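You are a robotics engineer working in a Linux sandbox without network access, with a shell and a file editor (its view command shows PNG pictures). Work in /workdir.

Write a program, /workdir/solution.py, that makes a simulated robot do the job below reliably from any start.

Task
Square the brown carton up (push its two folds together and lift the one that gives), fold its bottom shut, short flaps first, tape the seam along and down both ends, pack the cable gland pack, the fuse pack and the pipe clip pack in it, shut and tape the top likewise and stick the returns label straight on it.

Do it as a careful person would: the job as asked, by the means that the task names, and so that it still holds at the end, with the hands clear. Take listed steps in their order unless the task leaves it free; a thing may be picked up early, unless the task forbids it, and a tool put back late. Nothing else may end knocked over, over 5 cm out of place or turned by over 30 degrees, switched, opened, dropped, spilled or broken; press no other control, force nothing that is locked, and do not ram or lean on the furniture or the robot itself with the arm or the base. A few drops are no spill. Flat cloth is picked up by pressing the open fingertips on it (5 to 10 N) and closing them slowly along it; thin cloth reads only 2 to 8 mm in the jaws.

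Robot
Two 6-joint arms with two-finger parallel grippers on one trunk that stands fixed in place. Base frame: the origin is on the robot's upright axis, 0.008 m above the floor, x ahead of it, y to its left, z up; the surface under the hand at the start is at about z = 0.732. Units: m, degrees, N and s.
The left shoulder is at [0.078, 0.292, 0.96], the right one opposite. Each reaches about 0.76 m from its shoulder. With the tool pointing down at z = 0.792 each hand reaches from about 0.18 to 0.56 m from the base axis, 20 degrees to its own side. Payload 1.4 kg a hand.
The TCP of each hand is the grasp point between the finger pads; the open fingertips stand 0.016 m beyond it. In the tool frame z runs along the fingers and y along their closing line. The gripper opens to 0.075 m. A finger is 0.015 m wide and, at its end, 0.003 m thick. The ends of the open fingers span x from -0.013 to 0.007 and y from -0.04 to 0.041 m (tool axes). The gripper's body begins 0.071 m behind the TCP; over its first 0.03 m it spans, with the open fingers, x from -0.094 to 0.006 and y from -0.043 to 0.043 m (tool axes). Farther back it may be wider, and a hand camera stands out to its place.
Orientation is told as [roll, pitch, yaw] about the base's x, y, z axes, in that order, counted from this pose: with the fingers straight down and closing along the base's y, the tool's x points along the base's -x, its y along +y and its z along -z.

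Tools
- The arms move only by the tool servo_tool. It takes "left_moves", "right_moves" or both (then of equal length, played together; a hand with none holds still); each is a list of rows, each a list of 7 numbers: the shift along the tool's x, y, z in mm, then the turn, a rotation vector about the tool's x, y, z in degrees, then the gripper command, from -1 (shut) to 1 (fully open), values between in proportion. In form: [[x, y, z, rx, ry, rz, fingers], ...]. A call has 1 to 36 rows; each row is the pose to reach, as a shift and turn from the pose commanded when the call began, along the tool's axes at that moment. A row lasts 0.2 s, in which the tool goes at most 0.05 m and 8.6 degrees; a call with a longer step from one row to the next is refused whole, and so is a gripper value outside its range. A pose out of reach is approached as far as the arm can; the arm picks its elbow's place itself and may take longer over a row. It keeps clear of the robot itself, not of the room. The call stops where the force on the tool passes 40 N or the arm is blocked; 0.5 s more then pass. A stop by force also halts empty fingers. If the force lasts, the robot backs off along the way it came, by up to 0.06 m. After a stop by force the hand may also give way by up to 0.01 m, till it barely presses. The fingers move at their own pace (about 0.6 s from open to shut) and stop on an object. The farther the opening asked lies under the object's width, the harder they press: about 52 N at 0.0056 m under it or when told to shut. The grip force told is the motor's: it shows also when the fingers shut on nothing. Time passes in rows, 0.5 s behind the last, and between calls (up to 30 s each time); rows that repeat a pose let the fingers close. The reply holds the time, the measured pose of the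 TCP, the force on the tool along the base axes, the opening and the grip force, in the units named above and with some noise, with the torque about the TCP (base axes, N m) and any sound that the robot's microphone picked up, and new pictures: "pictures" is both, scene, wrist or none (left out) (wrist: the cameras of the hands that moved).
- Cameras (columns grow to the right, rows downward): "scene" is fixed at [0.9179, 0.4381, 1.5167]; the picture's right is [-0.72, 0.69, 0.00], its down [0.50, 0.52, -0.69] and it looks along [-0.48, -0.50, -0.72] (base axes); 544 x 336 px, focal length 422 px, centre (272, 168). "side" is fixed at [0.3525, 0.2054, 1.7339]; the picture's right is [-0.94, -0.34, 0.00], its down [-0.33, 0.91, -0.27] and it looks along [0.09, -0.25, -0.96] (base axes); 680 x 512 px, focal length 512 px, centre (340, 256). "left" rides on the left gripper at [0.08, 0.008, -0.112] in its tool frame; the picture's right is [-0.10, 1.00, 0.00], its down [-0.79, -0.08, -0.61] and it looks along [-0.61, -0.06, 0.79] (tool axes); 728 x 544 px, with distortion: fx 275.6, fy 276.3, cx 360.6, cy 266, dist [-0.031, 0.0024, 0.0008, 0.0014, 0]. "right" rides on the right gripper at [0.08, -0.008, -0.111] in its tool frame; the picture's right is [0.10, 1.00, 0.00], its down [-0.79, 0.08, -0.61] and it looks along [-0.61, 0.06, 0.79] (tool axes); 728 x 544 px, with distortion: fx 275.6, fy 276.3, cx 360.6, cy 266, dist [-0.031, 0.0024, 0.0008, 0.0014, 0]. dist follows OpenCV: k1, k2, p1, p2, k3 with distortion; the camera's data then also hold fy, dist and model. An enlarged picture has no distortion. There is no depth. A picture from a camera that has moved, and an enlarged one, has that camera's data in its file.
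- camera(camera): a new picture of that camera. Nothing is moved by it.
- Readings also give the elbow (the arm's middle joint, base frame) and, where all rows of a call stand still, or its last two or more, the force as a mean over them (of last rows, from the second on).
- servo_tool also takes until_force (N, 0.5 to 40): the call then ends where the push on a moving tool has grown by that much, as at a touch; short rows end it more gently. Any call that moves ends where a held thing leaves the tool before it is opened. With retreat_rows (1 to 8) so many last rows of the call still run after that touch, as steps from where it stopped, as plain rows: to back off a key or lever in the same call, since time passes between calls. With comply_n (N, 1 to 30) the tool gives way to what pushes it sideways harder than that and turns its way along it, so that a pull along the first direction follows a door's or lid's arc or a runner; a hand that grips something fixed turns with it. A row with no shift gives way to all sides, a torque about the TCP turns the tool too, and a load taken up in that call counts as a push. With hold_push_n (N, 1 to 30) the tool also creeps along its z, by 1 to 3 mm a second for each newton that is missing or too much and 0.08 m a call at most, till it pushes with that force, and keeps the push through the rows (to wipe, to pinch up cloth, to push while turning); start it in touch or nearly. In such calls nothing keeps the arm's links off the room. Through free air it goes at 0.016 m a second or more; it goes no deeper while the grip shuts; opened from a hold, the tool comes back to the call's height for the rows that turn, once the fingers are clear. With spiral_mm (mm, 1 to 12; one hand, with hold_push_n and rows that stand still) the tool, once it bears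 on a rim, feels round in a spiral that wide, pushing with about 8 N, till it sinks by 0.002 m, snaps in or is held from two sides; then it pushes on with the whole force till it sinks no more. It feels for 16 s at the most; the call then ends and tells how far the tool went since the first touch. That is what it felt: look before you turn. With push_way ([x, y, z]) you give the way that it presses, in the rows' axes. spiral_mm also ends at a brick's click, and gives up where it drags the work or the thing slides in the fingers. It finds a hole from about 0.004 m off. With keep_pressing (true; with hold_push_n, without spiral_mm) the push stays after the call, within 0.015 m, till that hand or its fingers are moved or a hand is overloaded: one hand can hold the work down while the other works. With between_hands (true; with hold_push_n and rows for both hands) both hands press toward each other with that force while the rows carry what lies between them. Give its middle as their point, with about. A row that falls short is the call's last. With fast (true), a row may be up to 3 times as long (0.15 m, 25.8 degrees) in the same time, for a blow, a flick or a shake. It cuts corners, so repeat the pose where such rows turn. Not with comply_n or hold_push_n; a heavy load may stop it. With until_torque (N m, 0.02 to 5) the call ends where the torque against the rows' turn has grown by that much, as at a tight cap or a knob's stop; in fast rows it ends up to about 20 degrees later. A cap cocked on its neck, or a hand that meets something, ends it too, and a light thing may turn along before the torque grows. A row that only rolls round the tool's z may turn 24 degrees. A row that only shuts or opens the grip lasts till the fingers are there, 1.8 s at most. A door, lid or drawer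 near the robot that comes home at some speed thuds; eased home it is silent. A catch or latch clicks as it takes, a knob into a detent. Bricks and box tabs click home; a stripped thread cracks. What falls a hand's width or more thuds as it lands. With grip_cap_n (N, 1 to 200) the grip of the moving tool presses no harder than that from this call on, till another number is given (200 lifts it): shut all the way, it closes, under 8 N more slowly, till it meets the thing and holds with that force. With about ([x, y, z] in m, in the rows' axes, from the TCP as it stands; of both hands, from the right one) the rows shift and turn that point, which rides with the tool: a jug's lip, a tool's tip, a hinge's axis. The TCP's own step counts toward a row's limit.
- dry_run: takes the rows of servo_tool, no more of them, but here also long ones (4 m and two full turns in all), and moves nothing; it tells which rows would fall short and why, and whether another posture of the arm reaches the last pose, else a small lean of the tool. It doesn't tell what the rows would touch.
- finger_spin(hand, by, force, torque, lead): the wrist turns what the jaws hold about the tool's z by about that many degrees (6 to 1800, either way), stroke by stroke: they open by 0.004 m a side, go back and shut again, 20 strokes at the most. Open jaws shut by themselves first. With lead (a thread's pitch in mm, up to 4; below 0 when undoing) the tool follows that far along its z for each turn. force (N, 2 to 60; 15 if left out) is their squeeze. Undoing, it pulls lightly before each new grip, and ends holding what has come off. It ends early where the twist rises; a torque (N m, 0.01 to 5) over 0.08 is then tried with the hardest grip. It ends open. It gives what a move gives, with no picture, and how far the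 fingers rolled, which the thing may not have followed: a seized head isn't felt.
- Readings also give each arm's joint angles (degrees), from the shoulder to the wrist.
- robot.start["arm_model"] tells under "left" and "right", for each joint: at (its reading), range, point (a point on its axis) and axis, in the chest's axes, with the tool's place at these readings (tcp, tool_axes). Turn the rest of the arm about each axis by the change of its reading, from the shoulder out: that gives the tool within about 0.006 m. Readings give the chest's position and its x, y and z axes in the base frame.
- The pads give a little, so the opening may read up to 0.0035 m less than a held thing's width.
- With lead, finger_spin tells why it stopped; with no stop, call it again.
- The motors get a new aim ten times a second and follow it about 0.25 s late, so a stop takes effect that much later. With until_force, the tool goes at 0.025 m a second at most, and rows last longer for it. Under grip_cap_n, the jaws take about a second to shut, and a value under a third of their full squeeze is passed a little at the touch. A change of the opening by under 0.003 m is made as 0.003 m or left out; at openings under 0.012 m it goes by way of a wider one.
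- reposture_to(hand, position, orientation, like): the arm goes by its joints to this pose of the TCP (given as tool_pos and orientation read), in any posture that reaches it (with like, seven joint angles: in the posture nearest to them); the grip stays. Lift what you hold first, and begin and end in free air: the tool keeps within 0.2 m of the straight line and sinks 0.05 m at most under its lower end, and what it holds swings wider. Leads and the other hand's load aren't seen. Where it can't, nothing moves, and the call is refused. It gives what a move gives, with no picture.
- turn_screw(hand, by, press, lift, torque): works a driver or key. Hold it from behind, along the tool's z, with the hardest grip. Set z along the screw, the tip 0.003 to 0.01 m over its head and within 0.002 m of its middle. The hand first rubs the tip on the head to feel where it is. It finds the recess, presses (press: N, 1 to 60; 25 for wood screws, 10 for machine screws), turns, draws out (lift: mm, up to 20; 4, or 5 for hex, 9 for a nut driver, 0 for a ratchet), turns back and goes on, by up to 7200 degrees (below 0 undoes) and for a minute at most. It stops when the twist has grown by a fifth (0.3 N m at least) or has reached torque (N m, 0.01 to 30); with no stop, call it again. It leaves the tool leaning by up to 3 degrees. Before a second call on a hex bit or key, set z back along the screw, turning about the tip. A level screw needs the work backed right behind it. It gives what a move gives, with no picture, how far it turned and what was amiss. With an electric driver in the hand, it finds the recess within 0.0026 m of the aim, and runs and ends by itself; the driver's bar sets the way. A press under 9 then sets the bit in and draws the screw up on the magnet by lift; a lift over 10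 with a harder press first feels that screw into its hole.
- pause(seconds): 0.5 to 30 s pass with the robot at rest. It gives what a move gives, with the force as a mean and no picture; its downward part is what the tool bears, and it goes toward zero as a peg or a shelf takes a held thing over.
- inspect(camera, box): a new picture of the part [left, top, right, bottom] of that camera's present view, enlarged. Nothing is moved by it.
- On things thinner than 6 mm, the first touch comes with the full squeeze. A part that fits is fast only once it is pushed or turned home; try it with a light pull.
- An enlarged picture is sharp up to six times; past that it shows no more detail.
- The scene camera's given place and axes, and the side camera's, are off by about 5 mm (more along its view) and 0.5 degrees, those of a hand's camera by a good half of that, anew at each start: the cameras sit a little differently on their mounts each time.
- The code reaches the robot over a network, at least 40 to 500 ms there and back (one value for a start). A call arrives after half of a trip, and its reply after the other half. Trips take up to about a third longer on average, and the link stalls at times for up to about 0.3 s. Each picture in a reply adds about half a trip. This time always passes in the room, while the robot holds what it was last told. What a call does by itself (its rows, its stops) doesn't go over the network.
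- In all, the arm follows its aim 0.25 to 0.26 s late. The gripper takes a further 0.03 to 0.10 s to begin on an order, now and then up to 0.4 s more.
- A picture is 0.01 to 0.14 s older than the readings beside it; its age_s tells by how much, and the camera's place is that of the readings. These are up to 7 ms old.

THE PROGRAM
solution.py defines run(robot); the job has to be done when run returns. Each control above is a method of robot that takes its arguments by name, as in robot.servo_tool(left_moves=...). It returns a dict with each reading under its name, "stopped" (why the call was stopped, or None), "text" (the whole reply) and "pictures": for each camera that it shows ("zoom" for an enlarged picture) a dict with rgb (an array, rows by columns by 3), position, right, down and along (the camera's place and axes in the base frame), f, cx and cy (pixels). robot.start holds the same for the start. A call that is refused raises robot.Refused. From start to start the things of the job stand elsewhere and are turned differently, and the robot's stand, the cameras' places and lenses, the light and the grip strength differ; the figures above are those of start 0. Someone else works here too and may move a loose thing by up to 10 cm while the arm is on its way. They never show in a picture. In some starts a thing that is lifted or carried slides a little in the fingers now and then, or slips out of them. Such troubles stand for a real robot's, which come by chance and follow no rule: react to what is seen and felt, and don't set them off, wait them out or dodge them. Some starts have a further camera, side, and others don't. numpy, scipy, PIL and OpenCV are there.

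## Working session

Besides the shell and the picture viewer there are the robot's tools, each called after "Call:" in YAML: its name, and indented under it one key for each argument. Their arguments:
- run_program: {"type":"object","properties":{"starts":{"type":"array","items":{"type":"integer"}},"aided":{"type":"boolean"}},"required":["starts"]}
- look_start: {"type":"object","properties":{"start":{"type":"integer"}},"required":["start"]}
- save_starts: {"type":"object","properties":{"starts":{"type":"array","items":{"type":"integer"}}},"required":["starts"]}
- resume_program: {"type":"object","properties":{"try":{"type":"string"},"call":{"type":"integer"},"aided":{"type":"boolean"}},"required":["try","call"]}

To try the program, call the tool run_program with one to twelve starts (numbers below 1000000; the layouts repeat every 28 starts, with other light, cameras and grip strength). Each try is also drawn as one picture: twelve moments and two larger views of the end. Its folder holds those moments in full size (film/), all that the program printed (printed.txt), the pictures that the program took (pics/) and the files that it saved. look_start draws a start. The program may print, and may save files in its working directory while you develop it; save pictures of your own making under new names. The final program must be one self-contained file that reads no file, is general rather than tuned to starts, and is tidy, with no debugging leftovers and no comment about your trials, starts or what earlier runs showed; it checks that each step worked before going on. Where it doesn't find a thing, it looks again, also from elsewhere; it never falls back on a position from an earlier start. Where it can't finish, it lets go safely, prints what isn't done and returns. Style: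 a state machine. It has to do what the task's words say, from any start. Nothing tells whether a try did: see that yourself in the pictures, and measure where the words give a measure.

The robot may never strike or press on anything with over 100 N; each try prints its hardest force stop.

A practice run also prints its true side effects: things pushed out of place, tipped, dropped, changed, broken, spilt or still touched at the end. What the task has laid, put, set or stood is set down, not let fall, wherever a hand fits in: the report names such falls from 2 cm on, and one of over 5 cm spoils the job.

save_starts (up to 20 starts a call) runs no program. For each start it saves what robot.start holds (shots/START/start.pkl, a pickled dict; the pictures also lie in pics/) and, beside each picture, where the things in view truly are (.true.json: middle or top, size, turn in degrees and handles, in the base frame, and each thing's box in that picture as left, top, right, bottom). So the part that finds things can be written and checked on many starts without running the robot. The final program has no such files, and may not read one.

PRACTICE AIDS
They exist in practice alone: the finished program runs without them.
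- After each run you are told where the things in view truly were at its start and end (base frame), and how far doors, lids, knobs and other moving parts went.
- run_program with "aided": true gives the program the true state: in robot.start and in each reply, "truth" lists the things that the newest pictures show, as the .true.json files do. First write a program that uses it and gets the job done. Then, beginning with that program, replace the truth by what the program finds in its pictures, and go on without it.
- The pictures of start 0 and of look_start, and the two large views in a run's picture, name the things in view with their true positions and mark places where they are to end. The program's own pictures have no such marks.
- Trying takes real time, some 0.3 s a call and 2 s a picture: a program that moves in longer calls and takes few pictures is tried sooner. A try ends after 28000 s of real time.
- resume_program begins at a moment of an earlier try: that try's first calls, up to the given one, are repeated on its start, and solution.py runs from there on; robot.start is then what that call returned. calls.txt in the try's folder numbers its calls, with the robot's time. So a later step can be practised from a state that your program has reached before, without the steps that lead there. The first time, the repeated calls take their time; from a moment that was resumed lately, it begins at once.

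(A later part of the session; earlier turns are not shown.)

```bash
cd /workdir && cat plan.py p1.py p2.py see.py
```

```text
# ---------------------------------------------------------------- choosing how to hold the tool

ATTITUDES = np.array([rot(Z, az) @ rot(Y, -lean) @ rot(Z, spin - az) @ DOWN for lean in range(0, 91, 10)
                      for az in np.linspace(0, 360, max(1, round(36 * sin(lean))), endpoint=False)
                      for spin in range(0, 360, 15)])


def at(points, R, contact=TIP):
    """Tool poses, one for each attitude and point, that bring the contact to the points."""
    points = np.reshape(points, (-1, 3))
    T = np.zeros(R.shape[:-2] + (len(points), 4, 4))
    T[..., :3, :3] = R[..., None, :, :]
    T[..., :3, 3] = points - (R @ contact)[..., None, :]
    T[..., 3, 3] = 1
    return T


class Options:
    """Sequences of poses by which an arm could do a step, rated by how well they keep from the arm's
    limits and from the obstacles, which are given for each pose. The fingers' ends may touch things."""

    def __init__(self, arm, poses, obstacles, gaps=0.0, cost=0.0, most=400):
        poses = np.asarray(poses)
        free = leeway(arm.sign, poses).min(1)
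        cost = cost + 3 * np.exp(-free.clip(0) / 7)
        order = np.array([k for k in np.argsort(cost) if free[k] > 3], int)
        if len(order) > most:
            order = order[(np.linspace(0, 1, most) ** 2 * (len(order) - most)).astype(int) + np.arange(most)]
        if not len(order):
            raise Setback('the %s arm cannot reach' % arm.name)
        q = ik(arm.sign, poses[order])[0]
        balls = np.stack([arm.balls(q[:, k], g) for k, g in enumerate(np.broadcast_to(gaps, q.shape[1]))], 1)
        rest = np.delete(balls, [0, 1, 10, 11], -2)
        wanted = np.minimum(0.3 * np.linalg.norm(rest[0, 0, :, :3] - app(poses[order[0], 0], TIP), axis=-1), 0.03)
        room = np.min([(o.distance(rest[:, k, :, :3]) - rest[:, k, :, 3]) / wanted
                       for k, some in enumerate(obstacles) for o in some + TRUNK], (0, 2))
        fits = room > -0.1
        if not fits.any():
            raise Setback('the %s arm has no room' % arm.name)
        self.poses, self.balls = poses[order][fits], balls[fits]
        self.cost = (cost[order] + 3 * np.exp(-3 * room))[fits]

    def beside(self, balls):
        """The costs with the other arm's balls, given for each pose, in the way."""
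        mine, theirs = self.balls[..., :3], balls[..., :3]
        squares = dot(mine, mine)[..., None] + dot(theirs, theirs)[..., None, :] - 2 * mine @ np.swapaxes(theirs, -1, -2)
        room = (np.sqrt(squares.clip(0)) - self.balls[..., 3:] - balls[..., None, :, 3]).min((1, 2, 3))
        return self.cost + 4 * np.exp(-room / 0.015), room

    def best(self, balls=None):
        cost, room = (self.cost, np.ones(len(self.cost))) if balls is None else self.beside(balls)
        k = cost.argmin()
        if room[k] < 0.004:
            raise Setback('the arms would be in each other\'s way')
        return Plan(self.poses[k], self.balls[k], cost[k])


Plan = namedtuple('Plan', 'poses balls cost')


def together(a, b):
    """The best plans for two arms that go through their poses side by side."""
    found = []
    for i in {0, a.beside(b.balls[b.cost.argmin()])[0].argmin()}:
        for _ in range(2):
            j = b.beside(a.balls[i])[0].argmin()
            cost = a.beside(b.balls[j])[0]
            i = cost.argmin()
        found.append((cost[i] + b.cost[j], j))
    j = min(found)[1]
    return a.best(b.balls[j]), Plan(b.poses[j], b.balls[j], b.cost[j])


def leaning(toward, within):
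    """The attitudes whose fingers point within an angle of a direction, and a cost for how far they are off it."""
    along = ATTITUDES[:, :, 2] @ unit(toward)
    return ATTITUDES[along > cos(within)], 1 - along[along > cos(within)]


# ---------------------------------------------------------------- the carton

LENGTH, WIDTH, HEIGHT, FLAP, BOARD = 0.22, 0.15, 0.1, 0.075, 0.004


def flap_frame(B, side, angle=0.0):
    """The frame of an upper flap: origin on its hinge, z toward its edge, x out of its outer face.
    Sides count from the right end: 0 and 2 are the short flaps."""
    hinge = (0.11 + 0.002, 0, 0.047) if side % 2 == 0 else (0.075 + 0.002, 0, 0.0505)
    return B @ pose(R=rot(Z, 90 * side)) @ pose(hinge, rot(Y, -angle))


def carton_blocks(B, angles=(0, 0, 0, 0)):
    """Walls and upper flaps of the standing carton. A flap whose angle is None is left out."""
    blocks = []
    for side, angle in enumerate(angles):
        span = LENGTH if side % 2 else WIDTH
        blocks.append(Block(flap_frame(B, side), (BOARD, span, 0.175), (0, 0, -0.0875)))
        if angle is not None:
            blocks.append(Block(flap_frame(B, side, angle), (BOARD, span, FLAP), (0, 0, FLAP / 2)))
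    return blocks


ROLLER = np.array([0.105, -0.0555, 0.029])
GUN_BALLS = np.array([(0.03 * cos(a), 0.03 * sin(a), 0.029, 0.031) for a in range(0, 360, 60)]
                     + [(0.07, -0.04, 0.029, 0.028), (0.092, -0.05, 0.015, 0.016), (0.092, -0.05, 0.043, 0.016)]
                     + [(x, -0.02, 0.029, 0.018) for x in (-0.08, -0.11, -0.14, -0.17)])


def gun_grip(tau, gx=-0.085, flip=True, z=0.02):
    return pose([gx, -0.02, z], aim([sin(tau), 0, -cos(tau)], y=[0, -1 if flip else 1, 0]))


def gun_at(B, x, z, pitch):
    R = aim(-Y, x=cos(45 - pitch) * X - sin(45 - pitch) * Z)
    return B @ pose(np.array([x, 0, z]) - R @ ROLLER, R)


def with_gun(arm, grip):
    import copy
    arm = copy.copy(arm); H = inv(grip)
    arm.carry(4.3, app(H, [0, -0.01, 0.029]), app(H, ROLLER), np.column_stack([app(H, GUN_BALLS[:, :3]), GUN_BALLS[:, 3]]))
    return arm


def short_gap(angle):
    return np.interp(angle, [60, 100], [0.05, 0])


def short_poses(B, side, R, angles):
    poses = at([app(flap_frame(B, side, a), [0.003, 0, 0.057]) + 0.012 * B[:3, 1] for a in angles], R)
    outer = np.sign(R[..., 1] @ flap_frame(B, side)[:3, 0])[..., None] * R[..., 1]
    poses[..., :3, 3] -= outer[..., None, :] * short_gap(angles)[:, None] / 2
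    return poses


def plan_shorts(arms, B, around):
    options, angles = [], (0, 60, 90, 120)
    obstacles = [around + carton_blocks(B, (None, 0, None, 0))] * len(angles)
    for arm, side in zip(arms, (2, 0)):
        out = flap_frame(B, side)[:3, 0]
        R, off = leaning(-Z - 0.5 * out, 55)
        keep = (np.abs(R[:, :, 1] @ out) > 0.65) & (R[:, :, 2] @ out < 0.2)
        options.append(Options(arm, short_poses(B, side, R[keep], angles), obstacles, short_gap(angles),
                               (2 * off + 3 * (R[:, :, 0] @ out) ** 2)[keep]))
    return together(*options)


STRADDLE = [(15, 0.065, 0.022, 0.10), (15, 0.065, 0.022, 0.03), (15, 0.065, 0.02, 0), (35, 0.035, 0.011, 0), (60, 0.01, 0.007, 0.002)]


def straddle(B, pitch, roll, gap, d, up):
    H = flap_frame(B, 1, roll)
    R = aim(cos(pitch) * B[:3, 0] - sin(pitch) * H[:3, 2], x=-H[:3, 2] - B[:3, 0])
    inner = app(B, [-0.078, 0.075 - d, 0.051 + up])
    return pose(inner + gap / 2 * H[:3, 0] - R @ [0.01, 0, 0.016], R)


def cover(B, pitch, yaw=0, x=-0.06):
    R = rot(Z, yaw) @ aim(cos(pitch) * B[:3, 0] - sin(pitch) * Z, x=-B[:3, 0] - Z)
    return pose(app(B, [x, 0, 0.0525]) - R @ [0.011, 0, 0.016], R)


def plan_longs(arms, B, around):
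    left, right = arms

    def scene(short, far=0, near=0):
        return around + carton_blocks(B, (short, far, short, near))

    pitches = np.arange(10, 61, 5)
    astride = Options(left, [[straddle(B, p, *s) for s in STRADDLE] for p in pitches],
                      [scene(75), scene(75), scene(92), scene(92, None), scene(92, None, 30)], [s[1] for s in STRADDLE])
    R, off = leaning(-Z, 65)
    hold = Options(right, at([app(B, [0.065, -0.02, 0.049 + u]) for u in (0.09, 0.035, 0, 0, 0)], R),
                   [scene(75), scene(75), scene(92), scene(92, 30), scene(92, 55)], 0, 2 * off)
    astride, hold = together(astride, hold)
    R, off = leaning(B[:3, 1] - Z, 45)
    angles = (0, 0, 45, 90)
    points = [app(flap_frame(B, 3, a), [0.003 if k else 0.03, -0.005, 0.06]) for k, a in enumerate(angles)]
    push = Options(right, at(points, R), [scene(90, 58, a) for a in angles], 0, 2 * off).best(astride.balls[-1])
    return astride, hold, push


START = [(0.15, -0.003, -35), (0.126, 0.06, -35), (0.10, 0.065, -18), (0.04, 0.065, -18)]
FINISH = [(-0.10, 0.065, -18), (-0.128, 0.06, 5), (-0.126, -0.003, 5)]


def plan_tape(arms, B, around, grip):
    left, right = arms[0], with_gun(arms[1], grip)
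    start = Options(right, [[gun_at(B, *w) @ grip for w in START]], [around] * len(START), 0.022).best()
    finish = Options(right, [[gun_at(B, *w) @ grip for w in FINISH]], [around] * len(FINISH), 0.022).best()
    shut = around + carton_blocks(B, (90,) * 4)
    ways = [(p, y) for p in range(30, 66, 5) for y in range(-30, 31, 10)]
    both = Options(left, [[cover(B, p, y)] for p, y in ways], [shut], 0.04, np.array([(y / 40) ** 2 for p, y in ways])).best(start.balls.reshape(1, -1, 4))
    R, off = leaning(-Z, 72)
    spots = [app(B, [x, 0.06, 0.0525]) for x in (-0.09, -0.04, 0.02)]
    corner = Options(left, at(spots, R).reshape(-1, 1, 4, 4), [shut], 0, np.repeat(off, len(spots)), 1000).best(finish.balls.reshape(1, -1, 4))
    return start, both, finish, corner


def resting(B, table, lift=0.0):
    """The carton, shut at its -z end, raised or lowered until it stands on the table."""
    corners = np.array([(0, y, z) for y in (-0.079, 0.079) for z in (-0.0525, 0.1255)])
    return shifted(B, (table + lift - app(B, corners)[:, 2].min()) * Z)


def quarter_turn(B, there, table):
    lifts = [(0, 0), (0, 0), (0.15, 0.02), (0.4, 0.02), (0.6, 0.02), (0.85, 0.02), (1, 0.01), (1, 0), (1, 0)]
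    return [resting(blend(B, there, t), table, lift) for t, lift in lifts]


def plan_turn(arms, path, around):
    """The left hand turns the carton with two fingertips on an end wall; a right fingertip is the axle."""
    left, right = arms
    offs = [0.03] + [0] * (len(path) - 2) + [0.03]
    obstacles = [around + [Block(B, (0.228, 0.158, 0.178), (0, 0, 0.0365))] for B in path]
    ways = [(spin, tilt) for spin in range(0, 360, 10) for tilt in (-45, -30, -15, 10, 18, 26)]
    poses = []
    for spin, tilt in ways:
        R = rot(X, spin) @ rot(Y, 90 + tilt)
        corner = R @ [0.011 if tilt < 0 else -0.004, 0, 0.016]
        poses.append([B @ pose([-0.114 - off, 0, 0] - corner, R) for B, off in zip(path, offs)])
    R, off = leaning(-path[0][:3, 0] - path[-1][:3, 0], 68)
    points = [app(B, [0.114 + off, 0, 0.005]) for B, off in zip(path, offs)]
    return together(Options(left, poses, obstacles, 0.06), Options(right, at(points, R), obstacles, 0, off))


# ---------------------------------------------------------------- pictures

def cuboid(size, middle=(0, 0, 0)):
    return np.array([(x, y, z) for x in (-0.5, 0.5) for y in (-0.5, 0.5) for z in (-0.5, 0.5)]) * size + middle


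def ramp(value, low, high):
    return np.clip((value - low) / (high - low), 0, 1)


def sample(image, px, outside=0):
    px = np.asarray(px, np.float32)
    return cv2.remap(image, px[..., 0], px[..., 1], cv2.INTER_LINEAR, borderValue=outside)


class View:
    """A picture without distortion, and the pose of its camera."""

    def __init__(self, camera, picture):
        self.camera = camera
        self.f = np.array([picture['f'], picture.get('fy', picture['f'])])
        self.centre = np.array([picture['cx'], picture['cy']]) - 0.5
        self.T = pose(picture['position'], aim(picture['along'], x=picture['right']))
        rgb = np.asarray(picture['rgb'], np.float32)
        if picture.get('dist') is not None:
            K = np.eye(3)
            K[:2] = np.column_stack([np.diag(self.f), self.centre])
            rgb = cv2.undistort(rgb, K, np.array(picture['dist'], float))
        self.rgb = cv2.GaussianBlur(rgb, (0, 0), 0.7)
        self.hidden = cv2.dilate(np.uint8(rgb.max(-1) == 0), np.ones((5, 5)))

    def project(self, points):
        p = app(inv(self.T), points)
        return p[..., :2] / np.maximum(p[..., 2:], 0.01) * self.f + self.centre

    def rays(self, px):
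        """The directions, in the camera's axes, in which it sees pixels."""
        xy = (px - self.centre) / self.f
        return np.concatenate([xy, np.ones_like(xy[..., :1])], -1)

    def mask(self, pieces):
        """Where convex pieces lie in the picture."""
        mask = np.zeros(self.hidden.shape, np.uint8)
        for piece in pieces:
            cv2.fillConvexPoly(mask, cv2.convexHull(self.project(piece).round().astype(np.int32)), 1)
        return mask

    def outline(self, pieces, step=0.006):
        """Points on the outline of convex pieces: their pixels, outward normals and the corners they lie between."""
        corners = np.concatenate(pieces)
        px = self.project(corners)
        ahead = app(inv(self.T), corners)[:, 2] > 0.02
        first, found = 0, []
        for piece in pieces:
            hull = first + cv2.convexHull(px[first:first + len(piece)].astype(np.float32), returnPoints=False)[:, 0]
            first += len(piece)
            for i, j in zip(hull, np.roll(hull, -1)):
                count = int(np.linalg.norm(corners[i] - corners[j]) / step) * int(ahead[i] and ahead[j])
                found += [(i, j, (k + 0.5) / count) for k in range(count)]
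        i, j, t = np.reshape(found, (-1, 3)).T
        ends = np.column_stack([i, j]).astype(int)
        along = px[ends[:, 1]] - px[ends[:, 0]]
        normals = along[:, ::-1] * [1, -1] / (np.linalg.norm(along, axis=1, keepdims=True) + 1e-9)
        return self.project(corners[ends[:, 0]] * (1 - t[:, None]) + corners[ends[:, 1]] * t[:, None]), normals, ends

    def edges(self, pieces, likeness, reach):
        """Looks across the outline for where the thing's colour ends. Returns the rays to these places,
        the corners they belong between, and how many places could be looked at."""
        px, normals, ends = self.outline(pieces)
        scale = self.f[0] / np.linalg.norm(np.concatenate(pieces).mean(0) - self.T[:3, 3])
        half = int(reach * scale) + 6
        if not len(px):
            return np.zeros((0, 3)), ends, 0
        lines = px[:, None] + np.arange(-half, half + 1)[:, None] * normals[:, None]
        hidden = sample(self.hidden, lines, 1) > 0
        seen = ~hidden[:, half - 3:half + 4].any(1) & ~sample(self.mask(pieces), lines[:, half + 2:half + 4]).any(1)
        drop = cv2.filter2D(sample(likeness, lines), -1, np.array([[1, 1, 1, 0, -1, -1, -1]]) / 3)
        drop[cv2.dilate(np.uint8(hidden), np.ones((1, 7))) > 0] = 0
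        best = 4 + (drop - 0.2 * np.abs(np.linspace(-1, 1, 2 * half + 1)))[:, 4:-4].argmax(1)
        rows = np.arange(len(px))
        near = best[:, None] + np.arange(-2, 3)
        change = np.abs(np.gradient(sample(self.rgb, lines), axis=1)).sum(-1)[rows[:, None], near] ** 4 + 1e-9
        offset = (change * near).sum(1) / change.sum(1) - half
        good = seen & (drop[rows, best] > 0.3)
        return self.rays(px + offset[:, None] * normals)[good], ends[good], seen.sum()


def misses(camera, corners, rays, ends):
    """How far rays from a camera pass by the edges between corners."""
    a, b = np.moveaxis(app(inv(camera), corners)[ends], 1, 0)
    normal = cross(a, b)
    return (dot(normal, rays) / np.linalg.norm(normal, axis=1) / np.linalg.norm(rays, axis=1)
            * np.linalg.norm(a + b, axis=1) / 2)


def tube(angle, low=-0.1255, high=0.1255):
    """The four walls with their flaps straight, at an angle between the walls."""
    across = 0.075 * np.array([cos(angle), sin(angle), 0])
    pieces = []
    for s in (1, -1):
        pieces.append(cuboid((LENGTH, BOARD, high - low), (0, s * BOARD / 2, (low + high) / 2)) + s * across)
        short = cuboid((WIDTH, BOARD, high - low - 0.007), (0, -s * BOARD / 2, (low + high) / 2))
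        pieces.append(short @ rot(Z, angle).T + s * 0.11 * X)
    return pieces
```

```bash
cd /workdir && cat dev.py mk.py fake.py cal1.py e16.py ld.py viz.py last.sh show.sh
```

```text
import pickle
np.set_printoptions(precision=3, suppress=True, linewidth=160)
_pk = open('log.pkl', 'wb'); _log = open('log.txt', 'w'); _print = print
def print(*a): _print(*a, file=_log, flush=True)
def fmt(v, k=1): return ','.join(f'{x * k:.0f}' for x in v)
class Counted:
    def __init__(s, r, n): s.r = r; s.n = n; s.start = r.start; s.Refused = r.Refused
    def __getattr__(s, name):
        def call(**kw):
            s.n += 1
            return getattr(s.r, name)(**kw)
        return call
class Dev(Body):
    def __init__(s, robot):
        s.truth = {}; s.mem = {}; s.cams = {}
        super().__init__(Counted(robot, RESUME['n'] if RESUME else 0))
        if RESUME:
            st = pickle.loads(RESUME['state']); s.truth = st['truth']; s.mem = st['mem']
            for a, d in zip(s.arms, st['arms']): a.__dict__.update(d)
        s.take(robot.start)
    def take(s, o):
        s.fresh = {t['name']: t for t in o.get('truth') or []}; s.truth.update(s.fresh)
        if 'left_tool_pos' in o:
            s.o = o; super().take(o)
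        if o.get('stopped'): print('STOP', s.robot.n, o['stopped'][11:].split('; the comm')[0])
        for k in o:
            if 'out of reach' in k: print('SHORT', s.robot.n, k[:5], str(o[k])[-90:])
        h = re.findall('heard: (.*)', o.get('text', ''))
        if h and h != ['rip']: print('SOUND', s.robot.n, h)
        return o
    def play(s, rows, options):
        for arm in rows[0]:
            T = np.array([r[arm][0] for r in rows]); T = T[leeway(arm.sign, T).argmin()]
            if leeway(arm.sign, T) < 0.01: print('!! reach', s.robot.n + 1, arm.name, ik(arm.sign, T)[0].round(0))
        r = super().play(rows, options); s.save()
        return r
    def save(s):
        pickle.dump(dict(n=s.robot.n, arms=[a.__dict__ for a in s.arms], truth=s.truth, fresh=list(s.fresh), mem=s.mem, o={k: v for k, v in s.o.items() if k not in ('pictures', 'truth')}), _pk); _pk.flush()
    def rep(s, tag='', *arms):
        print(s.robot.n, tag, ' || '.join(f"{a.name[0]} p {fmt(app(a.T, a.contact), 1000)} e {fmt(a.error(), 1000)} r {fmt(rotvec(a.T[:3, :3] @ a.goal[:3, :3].T))} F {fmt(a.push())} g {a.gap * 1000:.0f}" for a in arms or s.arms))
    def cam(s, c):
        return s.take(s.robot.camera(camera=c))['pictures'][c]
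    def zoom(s, cam, p, r):
        if cam not in s.cams or cam in ('left', 'right'):
            s.cams[cam] = s.robot.start['pictures'][cam] if cam in ('scene', 'side') and cam in (s.robot.start.get('pictures') or {}) else s.cam(cam)
        c = s.cams[cam]; H, W = c['rgb'].shape[:2]
        d = np.array(p) - c['position']; zz = d @ c['along']
        u, v = c['cx'] + c['f'] * (d @ c['right']) / zz, c['cy'] + c['f'] * (d @ c['down']) / zz
        rr = r * c['f'] / zz
        try:
            return s.take(s.robot.inspect(camera=cam, box=[int(max(0, u - rr)), int(max(0, v - rr)), int(min(W, u + rr)), int(min(H, v + rr))]))['pictures']['zoom']
        except s.robot.Refused as e: print('zoom refused', e)
    def angles(s, tag=''):
        c = s.fresh.get('brown carton')
        d = {''.join(w[0] for w in n.split()[2:]): t['now'] for n, t in s.fresh.items() if 'now' in t}
        w = d.get('lw', d.get('rw', 180 - d.get('bw', 999)))
        print(s.robot.n, '   ', tag, 'wall', w, ' '.join(f'{k}={v:.0f}' for k, v in sorted(d.items()) if k[-1] == 'f' and abs(v) > 1), c and (fmt(c['centre'], 1000), c['yaw'], c['tilt']))
        return w
def flat_frame(b):
    c = b.truth['brown carton']
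    return pose(np.array(c['centre']) - [0, 0, .002], rot(Z, c['yaw']))
def gun_frame(b):
    g = b.truth['blue tape gun']; R = rot(Z, g['yaw'])
    return pose(np.array(g['centre']) + R @ [0.038, 0.003, -0.029], R)
def news(b):
    for n, t in b.fresh.items():
        if 'tape' in n: print('    ', t)
def clutter(b, gun=True):
    o = [Block(pose((0.5, 0, b.mem['z'] - 0.1)), (2, 2, 0.2))]
    for n, t in b.truth.items():
        if n.endswith(('pack', 'label', 'feeder')) or (gun and n.endswith('gun')): o.append(Block(pose(t['centre'], rot(Z, t['yaw'])), t['size']))
    return o
import sys,pickle
files=[a for a in sys.argv[1:] if a.endswith('.py')]; rest=[a for a in sys.argv[1:] if not a.endswith('.py')]
res='RESUME=None\n'
if rest:
    n=int(rest[1]); f=open('runs/'+rest[0]+'/log.pkl','rb'); L=[]
    while True:
        try: L.append(pickle.load(f))
        except EOFError: break
    e=[x for x in L if x['n']<=n][-1]; print('state of call',e['n'])
    res='RESUME=%r\n'%({'n':n,'state':pickle.dumps(e)},)
open('solution.py','w').write(res+''.join(open(f).read() for f in ['core.py','dev.py']+files))
"""Runs solution.py against an ideal robot without contacts, to catch planning errors offline: fake.py try call"""
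import sys,pickle,runpy,numpy as np,os
f=open('runs/'+sys.argv[1]+'/log.pkl','rb'); e=None
while True:
    try: x=pickle.load(f)
    except EOFError: break
    if x['n']<=int(sys.argv[2]): e=x
G=runpy.run_path('solution.py')
class R:
    Refused=RuntimeError
    start=dict(e['o'],truth=[e['truth'][n] for n in e['fresh']],stopped=None,pictures={})
    def __getattr__(s,n): return lambda **k: dict(stopped=None,text='')
D=G['Dev']; D.zoom=D.cam=lambda *a,**k:None; D.rep=lambda *a:None; D.angles=lambda *a:90
old=D.play
def play(s,rows,o):
    r=old(s,rows,o)
    for a in rows[0]: a.T=a.goal; a.gap=a.order
    return r
D.play=play
try: G['run'](R())
finally: print(open('log.txt').read())
exec(open('ld.py').read()); exec(open('viz.py').read()); exec(open('see.py').read())
import glob
def small(v): return pose(v[:3],Rotation.from_rotvec(v[3:],degrees=True).as_matrix())
def data(run):
    L=load(run); calls=[l.split() for l in open('runs/%s/calls.txt'%run)]
    ns=[int(c[0]) for c in calls if c[-1]=='camera' and int(c[0]) in L]
    fs=[f for f in sorted(glob.glob('runs/%s/pics/*t.png'%run)) if '/000_' not in f]
    assert len(ns)==len(fs),(ns,fs)
    c=L[1]['truth']['brown carton']; C=pose(np.array(c['centre'])-[0,0,.002],rot(Z,c['yaw']))@pose([0.075,0,0.0066],rot(X,90))
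    return C,[(f,L[n]) for f,n in zip(fs,ns)]
if __name__=='__main__':
  out={}
  for s in (1,7,13,22):
    C,D=data('063_start%d'%s); pieces=[app(C,p) for p in tube(2)]; corners=np.concatenate(pieces); out[s]=[C]
    for f,e in D:
        v=View(f.split('_')[-1][:-4],pic(f)); T0=v.T; arm=[a for a in arms(e) if a.name==v.camera][0]
        w=np.log((v.rgb[...,0]+6)/(v.rgb[...,2]+6)); w0=np.median(w[v.mask(pieces)>0]); like=ramp(w,w0-0.25,w0-0.08).astype('f4')
        x=np.zeros(6)
        for reach in (0.04,0.02,0.008,0.004):
            rays,ends,n=v.edges(pieces,like,reach)
            r=least_squares(lambda x:np.r_[misses(T0@small(x),corners,rays,ends)/(reach/6),x/[.02,.02,.02,6,6,6]],x,loss='cauchy',x_scale=[.005]*3+[1]*3); x=r.x; v.T=T0@small(x)
        m=misses(v.T,corners,rays,ends); tip=app(v.T@inv(T0)@arm.T,TIP)-app(arm.T,TIP)
        if s in (13,): print(v.camera[0],n,len(m),'%.2f %.2f'%(np.mean(np.abs(m)<.002),1000*np.median(np.abs(m))),(x*[1e3,1e3,1e3,1,1,1]).round(1),(tip*1e3).round(1))
        out[s].append(dict(sign=arm.sign,tool=arm.T,T0=T0,T=v.T,rays=rays,ends=ends,lead=arm.lead,n=n))
    print(s,np.round([np.mean(np.abs(misses(d['T'],corners,d['rays'],d['ends']))<.002)*len(d['rays'])/d['n'] for d in out[s][1:]],1))
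  pickle.dump(out,open('cal.pkl','wb'))
def run(robot):
    b = Dev(robot); C = flat_frame(b); c = app(C, [0.075, 0, 0]); z = c[2]
    O = [Block(pose((0.5, 0, z)), (2, 2, 0.18)), Block(pose((c[0] + 0.42, c[1], z)), (0.5, 1.0, 0.56))]
    for arm in b.arms:
        b.travel(arm, fk(arm.sign, np.array([-35, 10, 100, 50, 90, 0.0]))[0], O, 0)
    b.cam('scene'); b.zoom('scene', c, 0.3)
    if 'side' in robot.start['pictures']: b.cam('side')
    rng = np.random.default_rng(1)
    for arm in b.arms:
        park = arm.goal
        P = np.concatenate([at(c, ATTITUDES, np.array([0.08, 0, -0.112]) + d * unit([-0.36, 0, 0.93])) for d in (0.33, 0.4)])
        P = P[(P[:, 0, :3, :3] @ unit([-0.36, 0, 0.93]))[:, 2] < -0.55]
        o = Options(arm, P, [O + [Balls(b.other(arm).balls(ik(-arm.sign, b.other(arm).T)[0]))]], most=3000)
        P = o.poses[o.cost < 0.9, 0]; q = ik(arm.sign, P)[0]; ks = [0]
        while len(ks) < 12: ks.append(cdist(q / q.std(0), q[ks] / q.std(0)).min(1).argmax())
        print(len(P), q[ks].round())
        for k in ks:
            b.travel(arm, P[k], O, 0); b.cam(arm.name); b.save()
        b.travel(arm, park, O, 0)
    b.cam('scene'); b.angles()
import pickle,sys
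exec(open('core.py').read()); exec(open('plan.py').read())
np.set_printoptions(precision=3, suppress=True, linewidth=160)
def load(run):
    f=open('runs/'+run+'/log.pkl','rb'); L={}
    while True:
        try: e=pickle.load(f); L[e['n']]=e
        except EOFError: return L
def arms(e):
    A=[Arm(n,e['o']) for n in ('left','right')]
    for a,d in zip(A,e['arms']): a.__dict__.update(d)
    return A
import json
from PIL import Image
def pic(f):
    c=json.load(open(f[:-4]+'.json')); c={k:np.array(v) if isinstance(v,list) else v for k,v in c.items()}; c['rgb']=np.array(Image.open(f).convert('RGB')); return c
def proj(c,P):
    P=np.asarray(P,float); d=P-c['position']; z=d@c['along']; x,y=d@c['right']/z,d@c['down']/z
    k1,k2,p1,p2,k3=c.get('dist',np.zeros(5)); r=x*x+y*y; s=1+k1*r+k2*r*r
    return np.stack([c['cx']+c['f']*(x*s+2*p1*x*y+p2*(r+2*x*x)),c['cy']+c.get('fy',c['f'])*(y*s+p1*(r+2*y*y)+2*p2*x*y)],-1)
def rect(c,T,x0,x1,y0,y1,z,res=0.0005,grid=0.02,gamma=1):
    x,y=np.meshgrid(np.arange(x0,x1,res),np.arange(y1,y0,-res)); m=proj(c,app(T,np.stack([x,y,0*x+z],-1))).astype(np.float32)
    im=cv2.remap(c['rgb'],m[...,0],m[...,1],cv2.INTER_CUBIC); im=(255*(im/255)**gamma).astype(np.uint8)
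    for gx in np.arange(-20,20)*grid:
        for gy in np.arange(-20,20)*grid: cv2.circle(im,(int((gx-x0)/res),int((y1-gy)/res)),3 if gx==gy==0 else 1,(0,255,0),-1)
    return im
def save(*rows): Image.fromarray(np.vstack([np.hstack(r) for r in rows])).save('v/m.png')
#!/bin/bash
ls -dt /workdir/runs/* | head -1
#!/bin/bash
rm -f v/m.png
# show.sh cols width pattern
d=$(/workdir/last.sh); python3 /workdir/mont.py /workdir/v/m.png $1 $2 $(ls $d/pics/*.png | grep -v '/000_' | grep -E "${3:-.}")
```

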